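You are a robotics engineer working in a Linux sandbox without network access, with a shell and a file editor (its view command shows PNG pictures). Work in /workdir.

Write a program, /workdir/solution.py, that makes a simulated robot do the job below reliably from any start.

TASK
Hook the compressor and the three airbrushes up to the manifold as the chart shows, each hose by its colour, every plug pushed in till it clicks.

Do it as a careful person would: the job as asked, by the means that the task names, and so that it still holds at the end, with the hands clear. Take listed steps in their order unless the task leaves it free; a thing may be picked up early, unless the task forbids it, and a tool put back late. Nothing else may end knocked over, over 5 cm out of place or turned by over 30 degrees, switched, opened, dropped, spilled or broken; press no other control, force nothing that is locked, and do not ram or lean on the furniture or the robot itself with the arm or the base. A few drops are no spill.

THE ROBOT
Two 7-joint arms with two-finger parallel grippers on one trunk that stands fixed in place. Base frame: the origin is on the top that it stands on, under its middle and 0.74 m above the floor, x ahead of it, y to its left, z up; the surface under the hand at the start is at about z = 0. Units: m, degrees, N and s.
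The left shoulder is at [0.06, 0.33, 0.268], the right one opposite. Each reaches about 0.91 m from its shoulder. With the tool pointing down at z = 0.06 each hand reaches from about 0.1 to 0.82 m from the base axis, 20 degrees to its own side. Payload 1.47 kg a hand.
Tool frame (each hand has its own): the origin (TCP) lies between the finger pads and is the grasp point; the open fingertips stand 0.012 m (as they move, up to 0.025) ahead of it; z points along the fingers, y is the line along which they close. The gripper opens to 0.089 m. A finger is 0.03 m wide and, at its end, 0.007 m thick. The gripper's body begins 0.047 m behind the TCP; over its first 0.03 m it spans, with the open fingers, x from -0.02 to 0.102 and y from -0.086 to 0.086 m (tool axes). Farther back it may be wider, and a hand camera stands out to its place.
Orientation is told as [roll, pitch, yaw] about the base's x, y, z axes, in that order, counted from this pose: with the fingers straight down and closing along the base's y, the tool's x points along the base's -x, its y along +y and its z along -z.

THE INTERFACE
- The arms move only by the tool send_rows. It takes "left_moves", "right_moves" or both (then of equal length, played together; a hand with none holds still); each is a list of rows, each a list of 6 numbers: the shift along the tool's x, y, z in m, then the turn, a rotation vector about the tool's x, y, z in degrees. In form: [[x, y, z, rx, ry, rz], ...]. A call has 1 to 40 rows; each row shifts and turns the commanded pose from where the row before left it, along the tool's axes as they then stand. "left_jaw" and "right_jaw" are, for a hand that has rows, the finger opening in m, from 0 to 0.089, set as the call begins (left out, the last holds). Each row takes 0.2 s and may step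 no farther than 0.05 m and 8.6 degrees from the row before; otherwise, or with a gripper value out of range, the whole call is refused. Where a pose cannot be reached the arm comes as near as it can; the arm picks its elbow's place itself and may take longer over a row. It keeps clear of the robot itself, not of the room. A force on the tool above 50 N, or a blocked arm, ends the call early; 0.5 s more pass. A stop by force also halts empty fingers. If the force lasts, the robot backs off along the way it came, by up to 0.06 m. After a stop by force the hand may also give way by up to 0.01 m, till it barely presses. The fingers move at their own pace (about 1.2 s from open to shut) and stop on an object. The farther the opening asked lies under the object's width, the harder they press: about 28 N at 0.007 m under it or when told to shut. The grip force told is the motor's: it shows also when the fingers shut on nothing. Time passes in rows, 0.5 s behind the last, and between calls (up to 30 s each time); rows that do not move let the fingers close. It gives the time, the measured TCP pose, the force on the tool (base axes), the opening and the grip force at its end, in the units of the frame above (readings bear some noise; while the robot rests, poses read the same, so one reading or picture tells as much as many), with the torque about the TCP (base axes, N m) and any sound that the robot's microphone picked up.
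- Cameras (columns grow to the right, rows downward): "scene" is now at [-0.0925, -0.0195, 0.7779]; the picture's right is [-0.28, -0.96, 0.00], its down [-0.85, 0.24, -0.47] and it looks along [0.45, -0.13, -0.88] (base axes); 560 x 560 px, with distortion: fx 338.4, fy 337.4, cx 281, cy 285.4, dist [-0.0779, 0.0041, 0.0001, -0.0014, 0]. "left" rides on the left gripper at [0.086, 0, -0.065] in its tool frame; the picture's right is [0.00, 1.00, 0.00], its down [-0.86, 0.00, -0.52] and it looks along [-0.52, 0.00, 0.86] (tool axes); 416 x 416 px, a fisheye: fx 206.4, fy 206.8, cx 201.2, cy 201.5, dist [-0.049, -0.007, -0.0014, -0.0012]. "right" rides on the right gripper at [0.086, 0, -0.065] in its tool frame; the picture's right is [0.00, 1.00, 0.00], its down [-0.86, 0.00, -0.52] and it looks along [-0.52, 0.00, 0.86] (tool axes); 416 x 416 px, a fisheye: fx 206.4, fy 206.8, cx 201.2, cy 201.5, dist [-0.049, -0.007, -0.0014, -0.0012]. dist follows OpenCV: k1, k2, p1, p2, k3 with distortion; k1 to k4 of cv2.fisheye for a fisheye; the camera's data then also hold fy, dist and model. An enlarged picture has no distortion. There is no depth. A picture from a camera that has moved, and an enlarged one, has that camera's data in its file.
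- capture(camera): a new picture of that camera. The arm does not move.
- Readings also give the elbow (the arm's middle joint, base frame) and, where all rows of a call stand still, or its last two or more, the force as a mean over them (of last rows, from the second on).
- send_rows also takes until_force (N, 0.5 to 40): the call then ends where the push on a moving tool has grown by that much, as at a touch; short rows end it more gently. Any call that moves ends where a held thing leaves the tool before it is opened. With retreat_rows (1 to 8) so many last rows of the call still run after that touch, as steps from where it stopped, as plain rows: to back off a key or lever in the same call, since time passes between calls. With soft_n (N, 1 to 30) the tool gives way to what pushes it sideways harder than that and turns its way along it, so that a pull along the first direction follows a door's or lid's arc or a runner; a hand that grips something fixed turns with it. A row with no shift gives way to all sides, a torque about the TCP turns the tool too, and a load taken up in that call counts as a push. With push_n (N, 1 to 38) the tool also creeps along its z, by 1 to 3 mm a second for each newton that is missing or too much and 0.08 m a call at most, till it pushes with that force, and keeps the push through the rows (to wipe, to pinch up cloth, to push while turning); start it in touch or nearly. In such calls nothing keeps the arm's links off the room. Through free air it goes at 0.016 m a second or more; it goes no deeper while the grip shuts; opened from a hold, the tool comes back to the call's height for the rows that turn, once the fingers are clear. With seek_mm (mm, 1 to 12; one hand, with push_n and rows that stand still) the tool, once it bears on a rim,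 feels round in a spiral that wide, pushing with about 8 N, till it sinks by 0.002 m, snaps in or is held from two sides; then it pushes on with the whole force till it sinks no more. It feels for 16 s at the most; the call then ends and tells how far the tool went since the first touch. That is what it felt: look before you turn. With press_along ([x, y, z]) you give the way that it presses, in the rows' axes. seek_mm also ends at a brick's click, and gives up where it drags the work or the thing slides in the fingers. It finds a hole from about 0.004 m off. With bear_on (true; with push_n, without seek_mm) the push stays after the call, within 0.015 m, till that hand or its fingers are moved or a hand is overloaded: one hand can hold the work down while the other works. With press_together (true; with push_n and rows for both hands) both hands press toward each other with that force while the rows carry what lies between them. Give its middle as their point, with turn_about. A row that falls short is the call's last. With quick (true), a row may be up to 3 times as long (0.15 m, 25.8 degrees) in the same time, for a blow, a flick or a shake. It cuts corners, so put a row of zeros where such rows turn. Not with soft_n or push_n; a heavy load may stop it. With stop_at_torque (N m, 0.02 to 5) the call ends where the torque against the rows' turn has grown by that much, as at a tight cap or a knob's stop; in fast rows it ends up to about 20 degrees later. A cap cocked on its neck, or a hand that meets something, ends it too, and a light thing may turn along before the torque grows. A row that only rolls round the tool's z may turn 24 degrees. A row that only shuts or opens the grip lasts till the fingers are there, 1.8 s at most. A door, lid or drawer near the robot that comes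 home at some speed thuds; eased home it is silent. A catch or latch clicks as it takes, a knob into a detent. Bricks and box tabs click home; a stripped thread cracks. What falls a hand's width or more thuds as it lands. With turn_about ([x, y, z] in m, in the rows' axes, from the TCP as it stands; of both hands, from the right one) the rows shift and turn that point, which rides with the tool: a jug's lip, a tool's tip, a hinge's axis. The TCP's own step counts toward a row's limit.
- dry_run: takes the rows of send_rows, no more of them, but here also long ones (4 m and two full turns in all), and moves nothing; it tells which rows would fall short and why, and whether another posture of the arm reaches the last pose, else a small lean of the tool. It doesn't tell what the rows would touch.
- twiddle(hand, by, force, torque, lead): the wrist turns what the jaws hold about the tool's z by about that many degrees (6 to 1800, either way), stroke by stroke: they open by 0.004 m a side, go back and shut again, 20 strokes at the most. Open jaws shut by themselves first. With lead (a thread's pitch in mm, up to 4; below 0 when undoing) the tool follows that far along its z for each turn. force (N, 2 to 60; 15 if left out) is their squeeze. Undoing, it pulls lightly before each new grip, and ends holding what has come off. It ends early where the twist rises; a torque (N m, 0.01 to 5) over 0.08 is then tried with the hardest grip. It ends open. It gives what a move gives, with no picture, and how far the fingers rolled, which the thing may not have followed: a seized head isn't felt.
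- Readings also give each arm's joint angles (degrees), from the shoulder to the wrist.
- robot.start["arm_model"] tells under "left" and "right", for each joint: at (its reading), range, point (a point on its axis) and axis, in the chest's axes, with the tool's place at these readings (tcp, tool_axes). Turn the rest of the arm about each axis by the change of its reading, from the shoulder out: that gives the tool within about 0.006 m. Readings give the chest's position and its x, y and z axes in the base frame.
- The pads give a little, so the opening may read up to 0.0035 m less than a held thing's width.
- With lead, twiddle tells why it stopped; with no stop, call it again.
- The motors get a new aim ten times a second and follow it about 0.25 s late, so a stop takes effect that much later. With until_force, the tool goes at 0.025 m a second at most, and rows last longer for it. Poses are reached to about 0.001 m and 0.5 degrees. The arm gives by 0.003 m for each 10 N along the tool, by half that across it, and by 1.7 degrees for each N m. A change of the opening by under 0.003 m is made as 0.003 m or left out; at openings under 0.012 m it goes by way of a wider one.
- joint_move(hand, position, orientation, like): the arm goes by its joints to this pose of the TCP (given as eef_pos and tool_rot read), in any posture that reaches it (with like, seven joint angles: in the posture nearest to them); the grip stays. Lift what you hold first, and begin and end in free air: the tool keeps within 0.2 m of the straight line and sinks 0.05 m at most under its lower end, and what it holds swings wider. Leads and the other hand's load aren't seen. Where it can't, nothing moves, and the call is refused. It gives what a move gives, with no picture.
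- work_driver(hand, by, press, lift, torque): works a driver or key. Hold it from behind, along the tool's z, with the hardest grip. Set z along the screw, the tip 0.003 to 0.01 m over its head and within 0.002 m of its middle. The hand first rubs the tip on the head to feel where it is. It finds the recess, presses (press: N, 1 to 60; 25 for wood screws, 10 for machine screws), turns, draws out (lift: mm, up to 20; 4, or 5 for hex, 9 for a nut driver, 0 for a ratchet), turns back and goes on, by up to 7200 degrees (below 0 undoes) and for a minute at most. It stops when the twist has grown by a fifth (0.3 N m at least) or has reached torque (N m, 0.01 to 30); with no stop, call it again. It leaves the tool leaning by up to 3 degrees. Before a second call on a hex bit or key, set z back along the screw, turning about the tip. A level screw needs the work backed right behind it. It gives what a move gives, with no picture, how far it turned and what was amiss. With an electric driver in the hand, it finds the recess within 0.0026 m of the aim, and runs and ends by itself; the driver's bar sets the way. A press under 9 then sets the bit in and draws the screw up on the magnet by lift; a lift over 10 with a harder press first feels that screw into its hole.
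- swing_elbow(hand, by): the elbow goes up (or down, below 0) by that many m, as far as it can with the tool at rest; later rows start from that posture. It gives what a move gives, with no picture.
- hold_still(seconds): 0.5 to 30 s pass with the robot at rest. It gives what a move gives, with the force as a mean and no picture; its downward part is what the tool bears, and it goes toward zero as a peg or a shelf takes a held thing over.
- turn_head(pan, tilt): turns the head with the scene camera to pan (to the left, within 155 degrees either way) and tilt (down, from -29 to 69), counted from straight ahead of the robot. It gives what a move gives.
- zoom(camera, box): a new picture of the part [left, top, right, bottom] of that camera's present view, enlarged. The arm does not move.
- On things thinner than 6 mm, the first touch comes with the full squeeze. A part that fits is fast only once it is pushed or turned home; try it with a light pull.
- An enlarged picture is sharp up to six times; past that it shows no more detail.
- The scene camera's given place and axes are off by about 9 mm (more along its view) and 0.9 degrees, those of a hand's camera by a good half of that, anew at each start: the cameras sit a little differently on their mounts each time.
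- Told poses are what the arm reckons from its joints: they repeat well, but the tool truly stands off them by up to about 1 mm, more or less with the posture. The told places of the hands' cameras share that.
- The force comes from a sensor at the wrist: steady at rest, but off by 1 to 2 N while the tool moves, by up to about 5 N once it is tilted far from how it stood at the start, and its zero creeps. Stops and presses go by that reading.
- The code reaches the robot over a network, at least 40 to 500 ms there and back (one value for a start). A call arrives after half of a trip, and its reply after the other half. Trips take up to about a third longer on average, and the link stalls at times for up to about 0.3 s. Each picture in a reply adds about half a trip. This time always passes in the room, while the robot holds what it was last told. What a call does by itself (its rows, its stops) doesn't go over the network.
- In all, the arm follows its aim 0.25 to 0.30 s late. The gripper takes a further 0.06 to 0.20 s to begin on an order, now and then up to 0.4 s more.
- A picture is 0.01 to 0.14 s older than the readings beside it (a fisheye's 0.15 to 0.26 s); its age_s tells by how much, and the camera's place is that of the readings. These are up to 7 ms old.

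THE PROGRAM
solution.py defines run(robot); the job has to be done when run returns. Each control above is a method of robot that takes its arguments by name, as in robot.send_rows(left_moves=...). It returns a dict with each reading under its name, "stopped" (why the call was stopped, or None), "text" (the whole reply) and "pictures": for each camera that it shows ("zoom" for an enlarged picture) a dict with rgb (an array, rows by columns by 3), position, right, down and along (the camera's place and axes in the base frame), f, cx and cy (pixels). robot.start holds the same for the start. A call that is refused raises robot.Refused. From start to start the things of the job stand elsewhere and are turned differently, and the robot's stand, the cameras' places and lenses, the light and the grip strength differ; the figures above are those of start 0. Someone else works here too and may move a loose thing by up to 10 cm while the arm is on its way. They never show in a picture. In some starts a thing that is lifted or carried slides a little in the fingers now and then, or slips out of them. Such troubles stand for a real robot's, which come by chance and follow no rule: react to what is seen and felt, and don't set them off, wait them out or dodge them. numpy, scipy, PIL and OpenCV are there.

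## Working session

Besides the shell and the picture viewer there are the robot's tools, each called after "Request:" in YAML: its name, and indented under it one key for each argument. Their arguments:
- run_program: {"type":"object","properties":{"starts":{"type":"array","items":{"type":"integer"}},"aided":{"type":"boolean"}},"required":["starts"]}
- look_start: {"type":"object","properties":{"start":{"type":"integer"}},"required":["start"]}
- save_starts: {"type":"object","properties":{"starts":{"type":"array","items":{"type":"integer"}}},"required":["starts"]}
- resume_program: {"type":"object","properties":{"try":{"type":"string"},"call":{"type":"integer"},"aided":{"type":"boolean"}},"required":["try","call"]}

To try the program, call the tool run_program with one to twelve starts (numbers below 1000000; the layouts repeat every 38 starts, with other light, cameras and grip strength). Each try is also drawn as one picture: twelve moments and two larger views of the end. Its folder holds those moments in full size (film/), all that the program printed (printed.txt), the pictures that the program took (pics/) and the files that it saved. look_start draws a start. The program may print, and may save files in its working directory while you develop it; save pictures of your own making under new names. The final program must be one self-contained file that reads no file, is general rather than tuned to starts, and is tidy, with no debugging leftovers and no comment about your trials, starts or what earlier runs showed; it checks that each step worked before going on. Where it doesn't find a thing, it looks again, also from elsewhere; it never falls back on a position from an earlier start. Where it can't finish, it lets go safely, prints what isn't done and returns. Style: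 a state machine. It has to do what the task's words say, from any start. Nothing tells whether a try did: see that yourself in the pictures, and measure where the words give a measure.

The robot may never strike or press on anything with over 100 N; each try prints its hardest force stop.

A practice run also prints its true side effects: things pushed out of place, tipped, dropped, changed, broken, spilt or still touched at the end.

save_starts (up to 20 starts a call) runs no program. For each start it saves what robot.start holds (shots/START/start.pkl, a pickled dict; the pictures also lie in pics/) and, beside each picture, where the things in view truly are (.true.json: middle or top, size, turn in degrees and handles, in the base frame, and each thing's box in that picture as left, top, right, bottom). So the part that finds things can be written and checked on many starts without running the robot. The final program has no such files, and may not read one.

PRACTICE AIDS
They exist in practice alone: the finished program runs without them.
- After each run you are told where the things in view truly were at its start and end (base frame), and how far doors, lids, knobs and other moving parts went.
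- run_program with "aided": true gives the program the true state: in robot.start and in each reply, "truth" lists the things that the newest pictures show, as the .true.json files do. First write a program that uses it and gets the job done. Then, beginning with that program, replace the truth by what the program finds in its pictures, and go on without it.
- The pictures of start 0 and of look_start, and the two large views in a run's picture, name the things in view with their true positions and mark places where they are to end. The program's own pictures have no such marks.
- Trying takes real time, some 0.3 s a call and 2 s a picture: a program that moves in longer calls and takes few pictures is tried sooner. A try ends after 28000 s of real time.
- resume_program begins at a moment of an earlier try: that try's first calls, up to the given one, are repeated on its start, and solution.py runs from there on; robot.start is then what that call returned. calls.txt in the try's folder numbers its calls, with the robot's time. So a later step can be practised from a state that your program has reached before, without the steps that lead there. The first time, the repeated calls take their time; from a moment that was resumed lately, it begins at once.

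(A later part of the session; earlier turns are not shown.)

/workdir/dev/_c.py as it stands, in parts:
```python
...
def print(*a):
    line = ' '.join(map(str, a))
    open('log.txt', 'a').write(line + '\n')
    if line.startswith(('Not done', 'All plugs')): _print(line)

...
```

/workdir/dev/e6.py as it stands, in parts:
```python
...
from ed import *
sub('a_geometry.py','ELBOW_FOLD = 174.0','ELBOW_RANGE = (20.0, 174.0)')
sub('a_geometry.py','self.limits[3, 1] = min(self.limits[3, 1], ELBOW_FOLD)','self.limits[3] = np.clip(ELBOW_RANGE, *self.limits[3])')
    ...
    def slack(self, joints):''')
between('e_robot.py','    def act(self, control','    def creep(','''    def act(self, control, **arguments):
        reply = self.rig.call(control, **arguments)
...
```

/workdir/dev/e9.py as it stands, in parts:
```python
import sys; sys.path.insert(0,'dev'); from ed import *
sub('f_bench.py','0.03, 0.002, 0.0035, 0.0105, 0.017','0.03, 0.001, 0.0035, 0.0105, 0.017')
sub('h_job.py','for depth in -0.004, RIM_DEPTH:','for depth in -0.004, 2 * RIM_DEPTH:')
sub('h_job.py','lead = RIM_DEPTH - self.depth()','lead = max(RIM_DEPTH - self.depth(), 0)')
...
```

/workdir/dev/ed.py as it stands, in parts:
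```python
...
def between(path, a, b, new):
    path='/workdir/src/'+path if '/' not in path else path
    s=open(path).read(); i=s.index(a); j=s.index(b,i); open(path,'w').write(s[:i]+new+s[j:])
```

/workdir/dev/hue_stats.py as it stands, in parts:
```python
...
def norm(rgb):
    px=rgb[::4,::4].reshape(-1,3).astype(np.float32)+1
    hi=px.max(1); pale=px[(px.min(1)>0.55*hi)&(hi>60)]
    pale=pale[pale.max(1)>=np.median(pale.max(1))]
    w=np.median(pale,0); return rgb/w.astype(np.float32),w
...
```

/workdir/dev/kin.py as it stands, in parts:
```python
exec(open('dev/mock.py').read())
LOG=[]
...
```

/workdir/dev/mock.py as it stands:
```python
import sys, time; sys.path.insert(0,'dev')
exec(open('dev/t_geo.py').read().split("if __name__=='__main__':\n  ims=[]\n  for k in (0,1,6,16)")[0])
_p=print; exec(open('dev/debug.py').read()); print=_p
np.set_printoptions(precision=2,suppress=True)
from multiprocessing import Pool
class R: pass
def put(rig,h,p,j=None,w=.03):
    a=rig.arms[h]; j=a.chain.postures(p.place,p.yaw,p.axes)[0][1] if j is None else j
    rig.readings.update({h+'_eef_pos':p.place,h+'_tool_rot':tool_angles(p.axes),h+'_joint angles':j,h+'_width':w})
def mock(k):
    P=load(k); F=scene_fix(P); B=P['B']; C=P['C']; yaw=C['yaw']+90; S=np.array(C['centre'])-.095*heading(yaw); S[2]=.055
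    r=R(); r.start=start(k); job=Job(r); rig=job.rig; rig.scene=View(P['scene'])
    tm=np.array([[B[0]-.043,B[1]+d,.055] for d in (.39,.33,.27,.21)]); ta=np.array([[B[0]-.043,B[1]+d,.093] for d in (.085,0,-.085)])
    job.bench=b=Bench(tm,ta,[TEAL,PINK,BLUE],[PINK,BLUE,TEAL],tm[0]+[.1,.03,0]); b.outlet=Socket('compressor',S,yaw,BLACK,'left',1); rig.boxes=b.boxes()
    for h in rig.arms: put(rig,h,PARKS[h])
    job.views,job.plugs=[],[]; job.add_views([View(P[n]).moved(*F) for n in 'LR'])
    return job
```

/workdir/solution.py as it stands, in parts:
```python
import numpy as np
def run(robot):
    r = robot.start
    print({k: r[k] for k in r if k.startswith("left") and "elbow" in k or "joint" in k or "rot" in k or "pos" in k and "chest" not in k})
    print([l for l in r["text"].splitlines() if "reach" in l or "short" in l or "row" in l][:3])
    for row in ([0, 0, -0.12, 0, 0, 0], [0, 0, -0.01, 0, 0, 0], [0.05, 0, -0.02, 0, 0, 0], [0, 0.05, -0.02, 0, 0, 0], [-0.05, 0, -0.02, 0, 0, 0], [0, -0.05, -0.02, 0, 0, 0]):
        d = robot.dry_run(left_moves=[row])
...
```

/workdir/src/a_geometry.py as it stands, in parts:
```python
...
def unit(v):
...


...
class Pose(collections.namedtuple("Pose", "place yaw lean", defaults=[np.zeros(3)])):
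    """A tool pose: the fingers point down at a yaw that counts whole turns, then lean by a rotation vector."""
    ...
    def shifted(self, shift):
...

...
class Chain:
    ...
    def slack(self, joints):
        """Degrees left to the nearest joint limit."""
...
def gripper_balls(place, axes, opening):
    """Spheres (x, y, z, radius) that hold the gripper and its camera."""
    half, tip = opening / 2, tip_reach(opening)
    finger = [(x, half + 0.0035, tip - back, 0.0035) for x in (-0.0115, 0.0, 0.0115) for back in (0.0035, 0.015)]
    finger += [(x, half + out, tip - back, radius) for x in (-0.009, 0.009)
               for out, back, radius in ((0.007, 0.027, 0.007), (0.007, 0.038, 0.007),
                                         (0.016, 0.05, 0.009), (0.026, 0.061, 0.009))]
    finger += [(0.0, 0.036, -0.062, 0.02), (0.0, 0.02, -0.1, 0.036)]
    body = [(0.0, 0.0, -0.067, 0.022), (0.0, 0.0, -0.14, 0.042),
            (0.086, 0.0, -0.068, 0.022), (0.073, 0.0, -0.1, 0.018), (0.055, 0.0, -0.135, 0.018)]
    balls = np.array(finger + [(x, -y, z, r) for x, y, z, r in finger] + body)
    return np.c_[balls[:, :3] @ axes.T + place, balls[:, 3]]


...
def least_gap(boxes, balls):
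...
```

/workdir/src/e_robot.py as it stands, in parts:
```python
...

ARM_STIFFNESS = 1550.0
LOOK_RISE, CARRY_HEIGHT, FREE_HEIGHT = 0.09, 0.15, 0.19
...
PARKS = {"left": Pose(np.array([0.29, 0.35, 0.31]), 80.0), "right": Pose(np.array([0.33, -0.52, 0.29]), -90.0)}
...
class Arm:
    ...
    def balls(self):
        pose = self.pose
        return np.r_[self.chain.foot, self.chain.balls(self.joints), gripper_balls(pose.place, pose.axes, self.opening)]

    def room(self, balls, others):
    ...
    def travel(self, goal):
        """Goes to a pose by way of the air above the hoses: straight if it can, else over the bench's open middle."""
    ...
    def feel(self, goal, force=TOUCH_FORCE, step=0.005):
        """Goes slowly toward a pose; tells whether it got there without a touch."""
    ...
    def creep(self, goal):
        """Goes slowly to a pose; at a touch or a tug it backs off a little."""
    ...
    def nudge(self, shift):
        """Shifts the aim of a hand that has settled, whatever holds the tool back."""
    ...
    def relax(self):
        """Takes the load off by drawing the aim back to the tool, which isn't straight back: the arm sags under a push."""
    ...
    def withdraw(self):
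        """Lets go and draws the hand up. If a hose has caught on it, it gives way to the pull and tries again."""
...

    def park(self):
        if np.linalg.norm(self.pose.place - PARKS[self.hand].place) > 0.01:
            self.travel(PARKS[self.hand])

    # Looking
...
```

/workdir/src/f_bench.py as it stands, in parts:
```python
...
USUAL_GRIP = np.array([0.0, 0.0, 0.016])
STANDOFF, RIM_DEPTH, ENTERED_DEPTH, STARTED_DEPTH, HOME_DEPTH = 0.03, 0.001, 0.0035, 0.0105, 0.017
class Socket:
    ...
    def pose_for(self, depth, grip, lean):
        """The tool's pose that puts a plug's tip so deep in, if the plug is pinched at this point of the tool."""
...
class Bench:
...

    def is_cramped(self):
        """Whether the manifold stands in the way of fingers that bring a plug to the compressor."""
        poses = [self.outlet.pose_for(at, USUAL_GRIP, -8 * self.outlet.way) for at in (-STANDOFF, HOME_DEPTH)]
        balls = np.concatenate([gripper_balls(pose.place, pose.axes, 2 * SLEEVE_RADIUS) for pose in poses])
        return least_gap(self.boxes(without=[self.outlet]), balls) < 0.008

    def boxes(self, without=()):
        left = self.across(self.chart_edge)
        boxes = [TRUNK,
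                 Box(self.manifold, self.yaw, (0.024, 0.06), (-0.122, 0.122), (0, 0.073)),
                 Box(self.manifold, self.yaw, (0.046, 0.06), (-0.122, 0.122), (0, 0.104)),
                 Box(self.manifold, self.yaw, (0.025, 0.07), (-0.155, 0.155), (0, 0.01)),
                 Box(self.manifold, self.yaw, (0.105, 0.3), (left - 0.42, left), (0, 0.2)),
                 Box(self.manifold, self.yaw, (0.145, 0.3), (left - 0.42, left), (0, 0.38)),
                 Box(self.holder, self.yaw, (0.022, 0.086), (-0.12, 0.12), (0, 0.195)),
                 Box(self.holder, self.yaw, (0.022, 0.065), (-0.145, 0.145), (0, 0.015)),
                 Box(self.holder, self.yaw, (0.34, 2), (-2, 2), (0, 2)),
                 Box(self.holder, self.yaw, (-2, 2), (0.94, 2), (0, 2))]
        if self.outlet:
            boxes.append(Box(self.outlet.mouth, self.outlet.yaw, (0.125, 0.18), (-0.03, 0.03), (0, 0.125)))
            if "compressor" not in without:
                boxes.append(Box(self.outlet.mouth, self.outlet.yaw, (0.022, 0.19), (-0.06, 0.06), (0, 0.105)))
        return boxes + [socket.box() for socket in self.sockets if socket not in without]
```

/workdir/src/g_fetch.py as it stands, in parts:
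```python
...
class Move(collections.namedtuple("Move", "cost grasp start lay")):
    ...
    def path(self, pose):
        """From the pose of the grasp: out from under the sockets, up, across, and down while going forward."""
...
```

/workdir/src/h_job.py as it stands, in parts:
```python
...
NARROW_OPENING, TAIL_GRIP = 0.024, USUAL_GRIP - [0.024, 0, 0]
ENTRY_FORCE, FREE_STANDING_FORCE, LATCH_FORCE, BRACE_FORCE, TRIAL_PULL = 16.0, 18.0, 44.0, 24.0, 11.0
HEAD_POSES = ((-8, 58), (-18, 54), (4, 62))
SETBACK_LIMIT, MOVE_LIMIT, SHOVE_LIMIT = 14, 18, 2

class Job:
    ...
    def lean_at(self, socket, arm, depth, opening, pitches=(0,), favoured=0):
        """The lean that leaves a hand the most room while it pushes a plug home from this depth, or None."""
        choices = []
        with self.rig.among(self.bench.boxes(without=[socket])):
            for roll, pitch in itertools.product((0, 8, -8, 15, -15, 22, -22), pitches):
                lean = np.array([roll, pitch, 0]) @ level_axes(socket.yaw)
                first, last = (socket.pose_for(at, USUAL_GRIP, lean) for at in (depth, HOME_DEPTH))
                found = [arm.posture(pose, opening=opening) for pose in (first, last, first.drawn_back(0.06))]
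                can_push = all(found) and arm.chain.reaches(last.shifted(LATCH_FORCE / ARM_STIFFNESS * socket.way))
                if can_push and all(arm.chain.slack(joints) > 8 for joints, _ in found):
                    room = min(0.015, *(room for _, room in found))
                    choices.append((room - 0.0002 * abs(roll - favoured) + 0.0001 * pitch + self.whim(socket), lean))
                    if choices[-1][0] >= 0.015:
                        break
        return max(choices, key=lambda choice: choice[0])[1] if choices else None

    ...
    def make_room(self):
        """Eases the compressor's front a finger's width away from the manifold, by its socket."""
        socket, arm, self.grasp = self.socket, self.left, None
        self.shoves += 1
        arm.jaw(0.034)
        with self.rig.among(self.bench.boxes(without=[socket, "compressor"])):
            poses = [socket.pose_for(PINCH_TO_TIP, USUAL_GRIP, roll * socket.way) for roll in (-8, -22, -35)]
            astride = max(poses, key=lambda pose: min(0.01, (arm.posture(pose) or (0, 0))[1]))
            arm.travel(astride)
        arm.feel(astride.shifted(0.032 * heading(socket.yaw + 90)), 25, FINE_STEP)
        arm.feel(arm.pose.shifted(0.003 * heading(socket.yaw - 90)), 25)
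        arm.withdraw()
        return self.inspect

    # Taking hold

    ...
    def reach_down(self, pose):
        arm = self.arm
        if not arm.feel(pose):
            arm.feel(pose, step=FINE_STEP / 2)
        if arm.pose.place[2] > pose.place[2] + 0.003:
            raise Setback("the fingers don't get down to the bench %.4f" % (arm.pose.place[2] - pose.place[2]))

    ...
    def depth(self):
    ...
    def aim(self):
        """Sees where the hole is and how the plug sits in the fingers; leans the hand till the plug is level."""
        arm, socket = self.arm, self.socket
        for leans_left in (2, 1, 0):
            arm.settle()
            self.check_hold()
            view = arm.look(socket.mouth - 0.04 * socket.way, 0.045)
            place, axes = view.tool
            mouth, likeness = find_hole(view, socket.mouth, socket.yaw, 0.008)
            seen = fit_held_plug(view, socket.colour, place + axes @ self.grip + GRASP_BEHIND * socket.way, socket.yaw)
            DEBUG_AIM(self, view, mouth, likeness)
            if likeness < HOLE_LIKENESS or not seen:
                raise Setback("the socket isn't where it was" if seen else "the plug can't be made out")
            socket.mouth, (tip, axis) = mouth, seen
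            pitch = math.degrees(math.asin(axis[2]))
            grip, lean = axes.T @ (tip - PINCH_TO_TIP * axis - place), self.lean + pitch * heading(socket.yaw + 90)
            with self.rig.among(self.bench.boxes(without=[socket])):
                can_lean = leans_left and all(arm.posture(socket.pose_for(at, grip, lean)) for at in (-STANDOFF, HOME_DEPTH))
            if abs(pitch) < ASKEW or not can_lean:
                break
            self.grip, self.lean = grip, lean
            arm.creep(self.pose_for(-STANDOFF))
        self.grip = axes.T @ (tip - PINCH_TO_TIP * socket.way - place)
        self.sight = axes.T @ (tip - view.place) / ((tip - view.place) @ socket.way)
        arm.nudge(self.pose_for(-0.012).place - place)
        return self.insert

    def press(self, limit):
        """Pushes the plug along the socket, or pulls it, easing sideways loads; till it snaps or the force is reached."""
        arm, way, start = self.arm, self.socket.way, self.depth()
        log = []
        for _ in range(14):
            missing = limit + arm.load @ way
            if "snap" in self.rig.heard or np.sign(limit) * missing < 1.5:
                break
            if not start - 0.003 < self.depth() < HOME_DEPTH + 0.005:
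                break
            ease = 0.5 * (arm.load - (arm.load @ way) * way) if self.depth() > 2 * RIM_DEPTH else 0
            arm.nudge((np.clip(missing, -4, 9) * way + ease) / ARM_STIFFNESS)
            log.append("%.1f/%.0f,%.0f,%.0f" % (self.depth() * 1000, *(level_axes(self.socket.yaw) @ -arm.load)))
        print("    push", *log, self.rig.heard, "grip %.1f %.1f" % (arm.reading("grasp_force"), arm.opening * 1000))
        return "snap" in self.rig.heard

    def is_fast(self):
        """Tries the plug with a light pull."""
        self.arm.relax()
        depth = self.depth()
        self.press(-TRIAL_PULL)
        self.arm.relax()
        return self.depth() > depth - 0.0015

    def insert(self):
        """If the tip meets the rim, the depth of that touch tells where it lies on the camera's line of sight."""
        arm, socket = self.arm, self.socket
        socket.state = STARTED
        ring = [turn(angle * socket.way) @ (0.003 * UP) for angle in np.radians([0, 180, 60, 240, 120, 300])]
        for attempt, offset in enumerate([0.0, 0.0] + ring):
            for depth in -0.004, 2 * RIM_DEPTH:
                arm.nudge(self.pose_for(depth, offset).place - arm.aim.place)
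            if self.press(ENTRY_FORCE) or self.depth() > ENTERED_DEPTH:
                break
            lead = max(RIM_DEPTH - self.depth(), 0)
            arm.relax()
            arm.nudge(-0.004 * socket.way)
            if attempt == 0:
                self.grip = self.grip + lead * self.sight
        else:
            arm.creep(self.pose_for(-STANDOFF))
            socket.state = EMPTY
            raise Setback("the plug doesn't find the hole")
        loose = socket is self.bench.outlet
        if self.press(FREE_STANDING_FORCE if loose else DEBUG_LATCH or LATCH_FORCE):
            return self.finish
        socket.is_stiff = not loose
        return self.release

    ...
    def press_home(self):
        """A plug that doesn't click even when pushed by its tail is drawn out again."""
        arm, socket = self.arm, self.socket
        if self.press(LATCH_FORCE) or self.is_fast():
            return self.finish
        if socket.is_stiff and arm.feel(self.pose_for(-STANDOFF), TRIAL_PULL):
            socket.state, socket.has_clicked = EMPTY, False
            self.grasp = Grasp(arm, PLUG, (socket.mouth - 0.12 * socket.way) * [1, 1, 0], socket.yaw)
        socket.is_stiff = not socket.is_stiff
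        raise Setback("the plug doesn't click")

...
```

```bash
cd /workdir && cat > dev/t_x.py <<'EOF'
exec(open('dev/mock.py').read())
np.set_printoptions(precision=3)
job=mock(13); L,Rr=job.left,job.right
put(job.rig,'left',Pose(np.array([.1618,-.1811,.0711]),120.8),np.array([62.6,22.9,16.9,115.8,-9.2,42.6,25.8]))
put(job.rig,'right',PARKS['right'],np.array([-36.0,-29.1,0.9,133.8,0.4,75.3,-125.5]))
a,b=L.balls(),Rr.balls()
D=np.linalg.norm(a[:,None,:3]-b[None,:,:3],axis=2)-a[:,None,3]-b[None,:,3]
for i in np.argsort(D.ravel())[:6]:
    p,q=np.unravel_index(i,D.shape); print(round(D[p,q],3),p,a[p],q,b[q])
print(len(L.chain.foot), L.chain.shoulder, len(L.chain.balls(L.joints)))
EOF
python dev/t_x.py; grep -c "falls short" runs/0[23]*/log.txt | grep -v ":0"
```

```text
0.001 28 [ 0.163 -0.181  0.271  0.05 ] 8 [ 0.104 -0.269  0.268  0.055]
0.011 27 [ 0.163 -0.181  0.221  0.05 ] 8 [ 0.104 -0.269  0.268  0.055]
0.014 29 [ 0.163 -0.181  0.321  0.05 ] 8 [ 0.104 -0.269  0.268  0.055]
0.015 29 [ 0.163 -0.181  0.321  0.05 ] 10 [ 0.067 -0.248  0.345  0.055]
0.023 63 [ 0.162 -0.181  0.211  0.042] 8 [ 0.104 -0.269  0.268  0.055]
0.034 28 [ 0.163 -0.181  0.271  0.05 ] 10 [ 0.067 -0.248  0.345  0.055]
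7 [0.06  0.33  0.268] 23
runs/033_start12/log.txt:19
runs/033_start13/log.txt:40
```

View /workdir/runs/037_start13/film/11_865s.png

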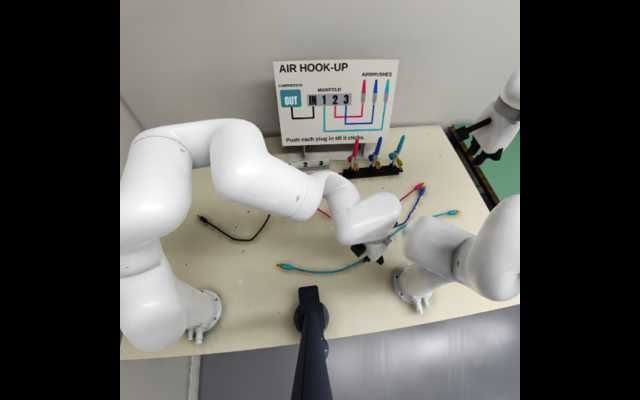

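```bash
cd /workdir && cp -r src old/src_v7 && cat > dev/e10.py <<'EOF'
import sys; sys.path.insert(0,'dev'); from ed import *
sub('a_geometry.py','''               for out, back, radius in ((0.007, 0.027, 0.007), (0.007, 0.038, 0.007),
                                         (0.016, 0.05, 0.009), (0.026, 0.061, 0.009))]''',
'''               for out, back, radius in ((0.007, 0.027, 0.007), (0.007, 0.038, 0.007), (0.016, 0.05, 0.009),
                                         (0.026, 0.063, 0.009), (0.039, 0.073, 0.009))]''')
sub('f_bench.py','(-0.122, 0.122), (0, 0.104))','(-0.122, 0.122), (0, 0.111))')
between('f_bench.py','    def is_cramped(self):','    def boxes(self','''    def room_at(self, socket, lean, depth, opening):
        """The least room around a gripper that pushes a plug home from this depth."""
        poses = [socket.pose_for(at, USUAL_GRIP, lean) for at in np.linspace(depth, HOME_DEPTH, 9)]
        balls = np.concatenate([gripper_balls(pose.place, pose.axes, opening) for pose in poses])
        return least_gap(self.boxes(without=[socket]), balls)

    def is_cramped(self):
        """Whether the manifold stands in the way of fingers that bring a plug to the compressor."""
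        return self.room_at(self.outlet, -15 * self.outlet.way, -STANDOFF, 2 * SLEEVE_RADIUS) < 0.008

''')
sub('h_job.py','''                if can_push and all(arm.chain.slack(joints) > 8 for joints, _ in found):
                    room = min(0.015, *(room for _, room in found))
''','''                if can_push and all(arm.chain.slack(joints) > 8 for joints, _ in found):
                    room = min(0.015, self.bench.room_at(socket, lean, depth, opening), *(room for _, room in found))
''')
sub('e_robot.py','''        pose = self.pose
        return np.r_[self.chain.foot, self.chain.balls(self.joints), gripper_balls(pose.place, pose.axes, self.opening)]
''','''        """Spheres that the other arm has to keep out of."""
        chain, pose = self.chain, self.pose
        hand = gripper_balls(pose.place, pose.axes, self.opening)
        return np.r_[chain.foot, [[*chain.shoulder, SHOULDER_ROOM]], chain.balls(self.joints), hand]
''')
sub('e_robot.py','ARM_STIFFNESS = 1550.0','ARM_STIFFNESS, SHOULDER_ROOM = 1550.0, 0.155')
sub('e_robot.py','''    def park(self):
        if np.linalg.norm(self.pose.place - PARKS[self.hand].place) > 0.01:
            self.travel(PARKS[self.hand])
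''','''    def back_out(self):
        """Goes a little toward the open air on its own side, away from the fixtures and the rest of the robot."""
        self.feel(self.pose.shifted(0.05 * unit([0.28, self.chain.side * 0.2, 0.3] - self.pose.place)))

    @property
    def is_parked(self):
        return math.dist(self.pose.place, PARKS[self.hand].place) < 0.01

    def park(self):
        if not self.is_parked:
            self.travel(PARKS[self.hand])
''')
sub('h_job.py','''                arm.withdraw()
        return self.inspect if self.bench''','''                arm.withdraw()
            if not arm.is_parked:
                arm.back_out()
        return self.inspect if self.bench''')
sub('h_job.py','''        arm = self.arm
        with contextlib.suppress(Setback):
            if arm and''','''        arm = self.arm
        if arm and "snap" in self.rig.heard:
            self.socket.has_clicked, self.socket.is_stiff = True, False
        with contextlib.suppress(Setback):
            if arm and''')
sub('h_job.py','        arm.nudge(self.pose_for(-0.012).place - place)\n','        arm.creep(self.pose_for(-0.012))\n')
between('h_job.py','    def press(self, limit):','            log.append','''    def press(self, limit):
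        """Pushes the plug along the socket, or pulls it, till it snaps or the force is reached.

        A sideways load jams the plug, so that is eased first.
        """
        arm, way, start = self.arm, self.socket.way, self.depth()
        log = []
        for _ in range(24):
            missing = limit + arm.load @ way
            aside = (arm.load - (arm.load @ way) * way) * (self.depth() > 2 * RIM_DEPTH)
            is_straight = np.linalg.norm(aside) < SIDE_FORCE
            if "snap" in self.rig.heard or is_straight and np.sign(limit) * missing < 1.5:
                break
            if not start - 0.003 < self.depth() < HOME_DEPTH + 0.005:
                break
            push = np.clip(missing, -8, 16 if is_straight else 3)
            arm.nudge(0.5 * (push * way + aside) / ARM_STIFFNESS)
''')
sub('h_job.py','''            for depth in -0.004, 2 * RIM_DEPTH:
                arm.nudge(self.pose_for(depth, offset).place - arm.aim.place)
''','''            if attempt:
                arm.nudge(self.pose_for(-0.004, offset).place - arm.aim.place)
''')
sub('h_job.py','if self.press(LATCH_FORCE) or self.is_fast():','if self.press(LATCH_FORCE) or not socket.is_stiff and self.is_fast():')
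sub('h_job.py','''        if socket.is_stiff and arm.feel(self.pose_for(-STANDOFF), TRIAL_PULL):''','''        arm.relax()
        if socket.is_stiff and arm.feel(self.pose_for(-STANDOFF), TRIAL_PULL):''')
sub('h_job.py','ENTRY_FORCE, FREE_STANDING_FORCE, LATCH_FORCE, BRACE_FORCE, TRIAL_PULL = 16.0, 18.0, 44.0, 24.0, 11.0',
'''ENTRY_FORCE, FREE_STANDING_FORCE, LATCH_FORCE = 16.0, 18.0, 44.0
SIDE_FORCE, BRACE_FORCE, TRIAL_PULL = 5.5, 24.0, 11.0''')
sub('h_job.py','SETBACK_LIMIT, MOVE_LIMIT, SHOVE_LIMIT = 14, 18, 2','SETBACK_LIMIT, MOVE_LIMIT, SHOVE_LIMIT = 40, 36, 2')
EOF
python dev/e10.py && ./build.sh dev/debug.py && cat dev/t_comp.py && time python dev/t_comp.py 2>&1 | cut -c1-250
```

```text
exec(open('dev/kin.py').read())
def one(a):
    k,seed=a
    job=mock(k); b=job.bench; rig=job.rig; so=job.socket=b.outlet
    if seed: layout(job,seed)
    for s in b.fixed: s.state=SEATED
    out='%d/%d rel%s y%.0f '%(k,seed,((so.mouth-b.fixed[0].mouth)[:2]*1000).round(),so.yaw)
    msgs=[]; globals()['print']=lambda *x: msgs.append(' '.join(map(str,x))[:40])
    try:
        rig.boxes=b.boxes()
        for _ in range(2):
            if b.is_cramped():
                out+='SHOVE '; job.make_room(); job.left.park()
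                piv=so.mouth+.14*so.way; so.yaw-=9; so.mouth=piv-.14*so.way; rig.boxes=b.boxes()
        job.arm=job.left; job.lean=job.lean_at(so,job.left,-STANDOFF,PLUG.widths[1]); job.grip=USUAL_GRIP
        if job.lean is None: raise Setback('no lean')
        job.left.thing=.015; job.left.jaw(0); job.carry(); job.left.feel(job.pose_for(.01)); job.left.withdraw(); job.left.thing=1e-4; job.left.park()
        so.state=STARTED; rig.boxes=b.boxes(); job.right.thing=.015; job.relax=lambda:None
        LOG.clear(); so.mouth=so.mouth+.006*so.way; rig.boxes=b.boxes(); job.regrip(); msgs.append("el%.0f"%job.right.joints[3]); job.brace(); job.right.let_go(); job.unbrace(); job.right.withdraw(); job.right.park()
        out+='ok'
    except Setback as e: out+='FAIL %s'%e
    return out+' '+' | '.join(msgs)+(' UNREACHED' if any('UNRE' in l for l in LOG) else '')
jobs=[(k,0) for k in range(20)] if len(sys.argv)<2 else [(k%20,k+1) for k in range(int(sys.argv[1]))]
for t in Pool(2).map(one,jobs): _p(t)
0/0 rel[101.  95.] y0 ok   regrip compressor False [-15.   0.   0 | el58 |   hold 135 [-42.  -0.  -0.] 0.0208009484 UNREACHED
1/0 rel[ 11. 128.] y5 ok   regrip compressor False [15.  1.  0.]  | el86 |   hold 90 [-30.  -0.  -0.] 0.02743762641
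2/0 rel[ 94. 132.] y2 ok   regrip compressor False [15. -9.  0.]  | el109 |   hold 90 [-30.  -0.  -0.] 0.05346908576
3/0 rel[49. 88.] y36 ok   regrip compressor False [-12. -21.   0 | el75 |   hold 90 [-30.  -0.  -0.] 0.03804951782
4/0 rel[ 32. 144.] y32 ok   regrip compressor False [18. -1.  0.]  | el68 |   hold 45 [-30.  -0.  -0.] 0.04296094749
5/0 rel[-10. 156.] y-26 ok   regrip compressor False [13. -7.  0.]  | el68 |   hold 60 [-26.  15.  -0.] 0.02786386753
6/0 rel[ 55. 118.] y10 ok   regrip compressor False [0. 0. 0.] 0.0 | el75 |   hold 105 [-26.  15.  -0.] 0.0360007793
7/0 rel[ 95. 121.] y35 ok   regrip compressor False [ 6. -8.  0.]  | el66 |   hold 90 [-30.  -0.  -0.] 0.02806783197
8/0 rel[ 49. 151.] y-29 ok   regrip compressor False [13. -7.  0.]  | el73 |   hold 60 [-26.  15.  -0.] 0.02899114288
9/0 rel[44. 81.] y14 ok   regrip compressor False [-12. -13.   0 | el70 |   hold 90 [-30.  -0.  -0.] 0.02866879453
10/0 rel[ 27. 148.] y10 ok   regrip compressor False [15.  3.  0.]  | el75 |   hold 90 [-30.  -0.  -0.] 0.02593077315
11/0 rel[ 56. 109.] y20 ok   regrip compressor False [-8. -3.  0.]  | el71 |   hold 105 [-26.  15.  -0.] 0.0297323174
12/0 rel[67. 84.] y35 SHOVE ok   regrip compressor False [-7. -4.  0.]  | el63 |   hold 105 [-26.  15.  -0.] 0.0296013805
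13/0 rel[63. 64.] y18 SHOVE ok   regrip compressor False [-13. -12.   0 | el61 |   hold 60 [-26.  15.  -0.] 0.03003430250
14/0 rel[ 16. 136.] y-13 ok   regrip compressor False [15. -3.  0.]  | el85 |   hold 90 [-30.  -0.  -0.] 0.03364113107
15/0 rel[ 71. 120.] y29 ok   regrip compressor False [ 5. -9.  0.]  | el73 |   hold 90 [-30.  -0.  -0.] 0.03028026935
16/0 rel[-23. 153.] y1 ok   regrip compressor False [15.  0.  0.]  | el87 |   hold 90 [-30.  -0.  -0.] 0.02906580772
17/0 rel[ 84. 123.] y-4 ok   regrip compressor False [15. -1.  0.]  | el68 |   hold 90 [-30.  -0.  -0.] 0.03112473812
18/0 rel[ 38. 140.] y-26 ok   regrip compressor False [13. -7.  0.]  | el103 |   hold 60 [-26.  15.  -0.] 0.02782339036
19/0 rel[33. 82.] y34 ok   regrip compressor False [-12.  -8.   0 | el68 |   hold 105 [-26.  15.  -0.] 0.0264568724
real	0m32.576s
user	0m57.908s
sys	0m0.806s
```

```bash
cd /workdir && ls && wc -l src/*.py solution.py && cat build.sh && ls runs | tail -8
```

```text
__pycache__
build.sh
dev
old
pics
runs
shots
solution.py
src
start0
v
   282 src/a_geometry.py
    96 src/b_colour.py
   139 src/c_fixtures.py
   190 src/d_plugs.py
   324 src/e_robot.py
   131 src/f_bench.py
   236 src/g_fetch.py
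   560 src/h_job.py
  2016 solution.py
  3974 total
#!/bin/bash
cd /workdir; cat src/[a-z]_*.py "$@" > solution.py; python3 -m py_compile solution.py
032_start5
032_start7
033_start12
033_start13
034_start12
035_start12
036_start12
037_start13
```

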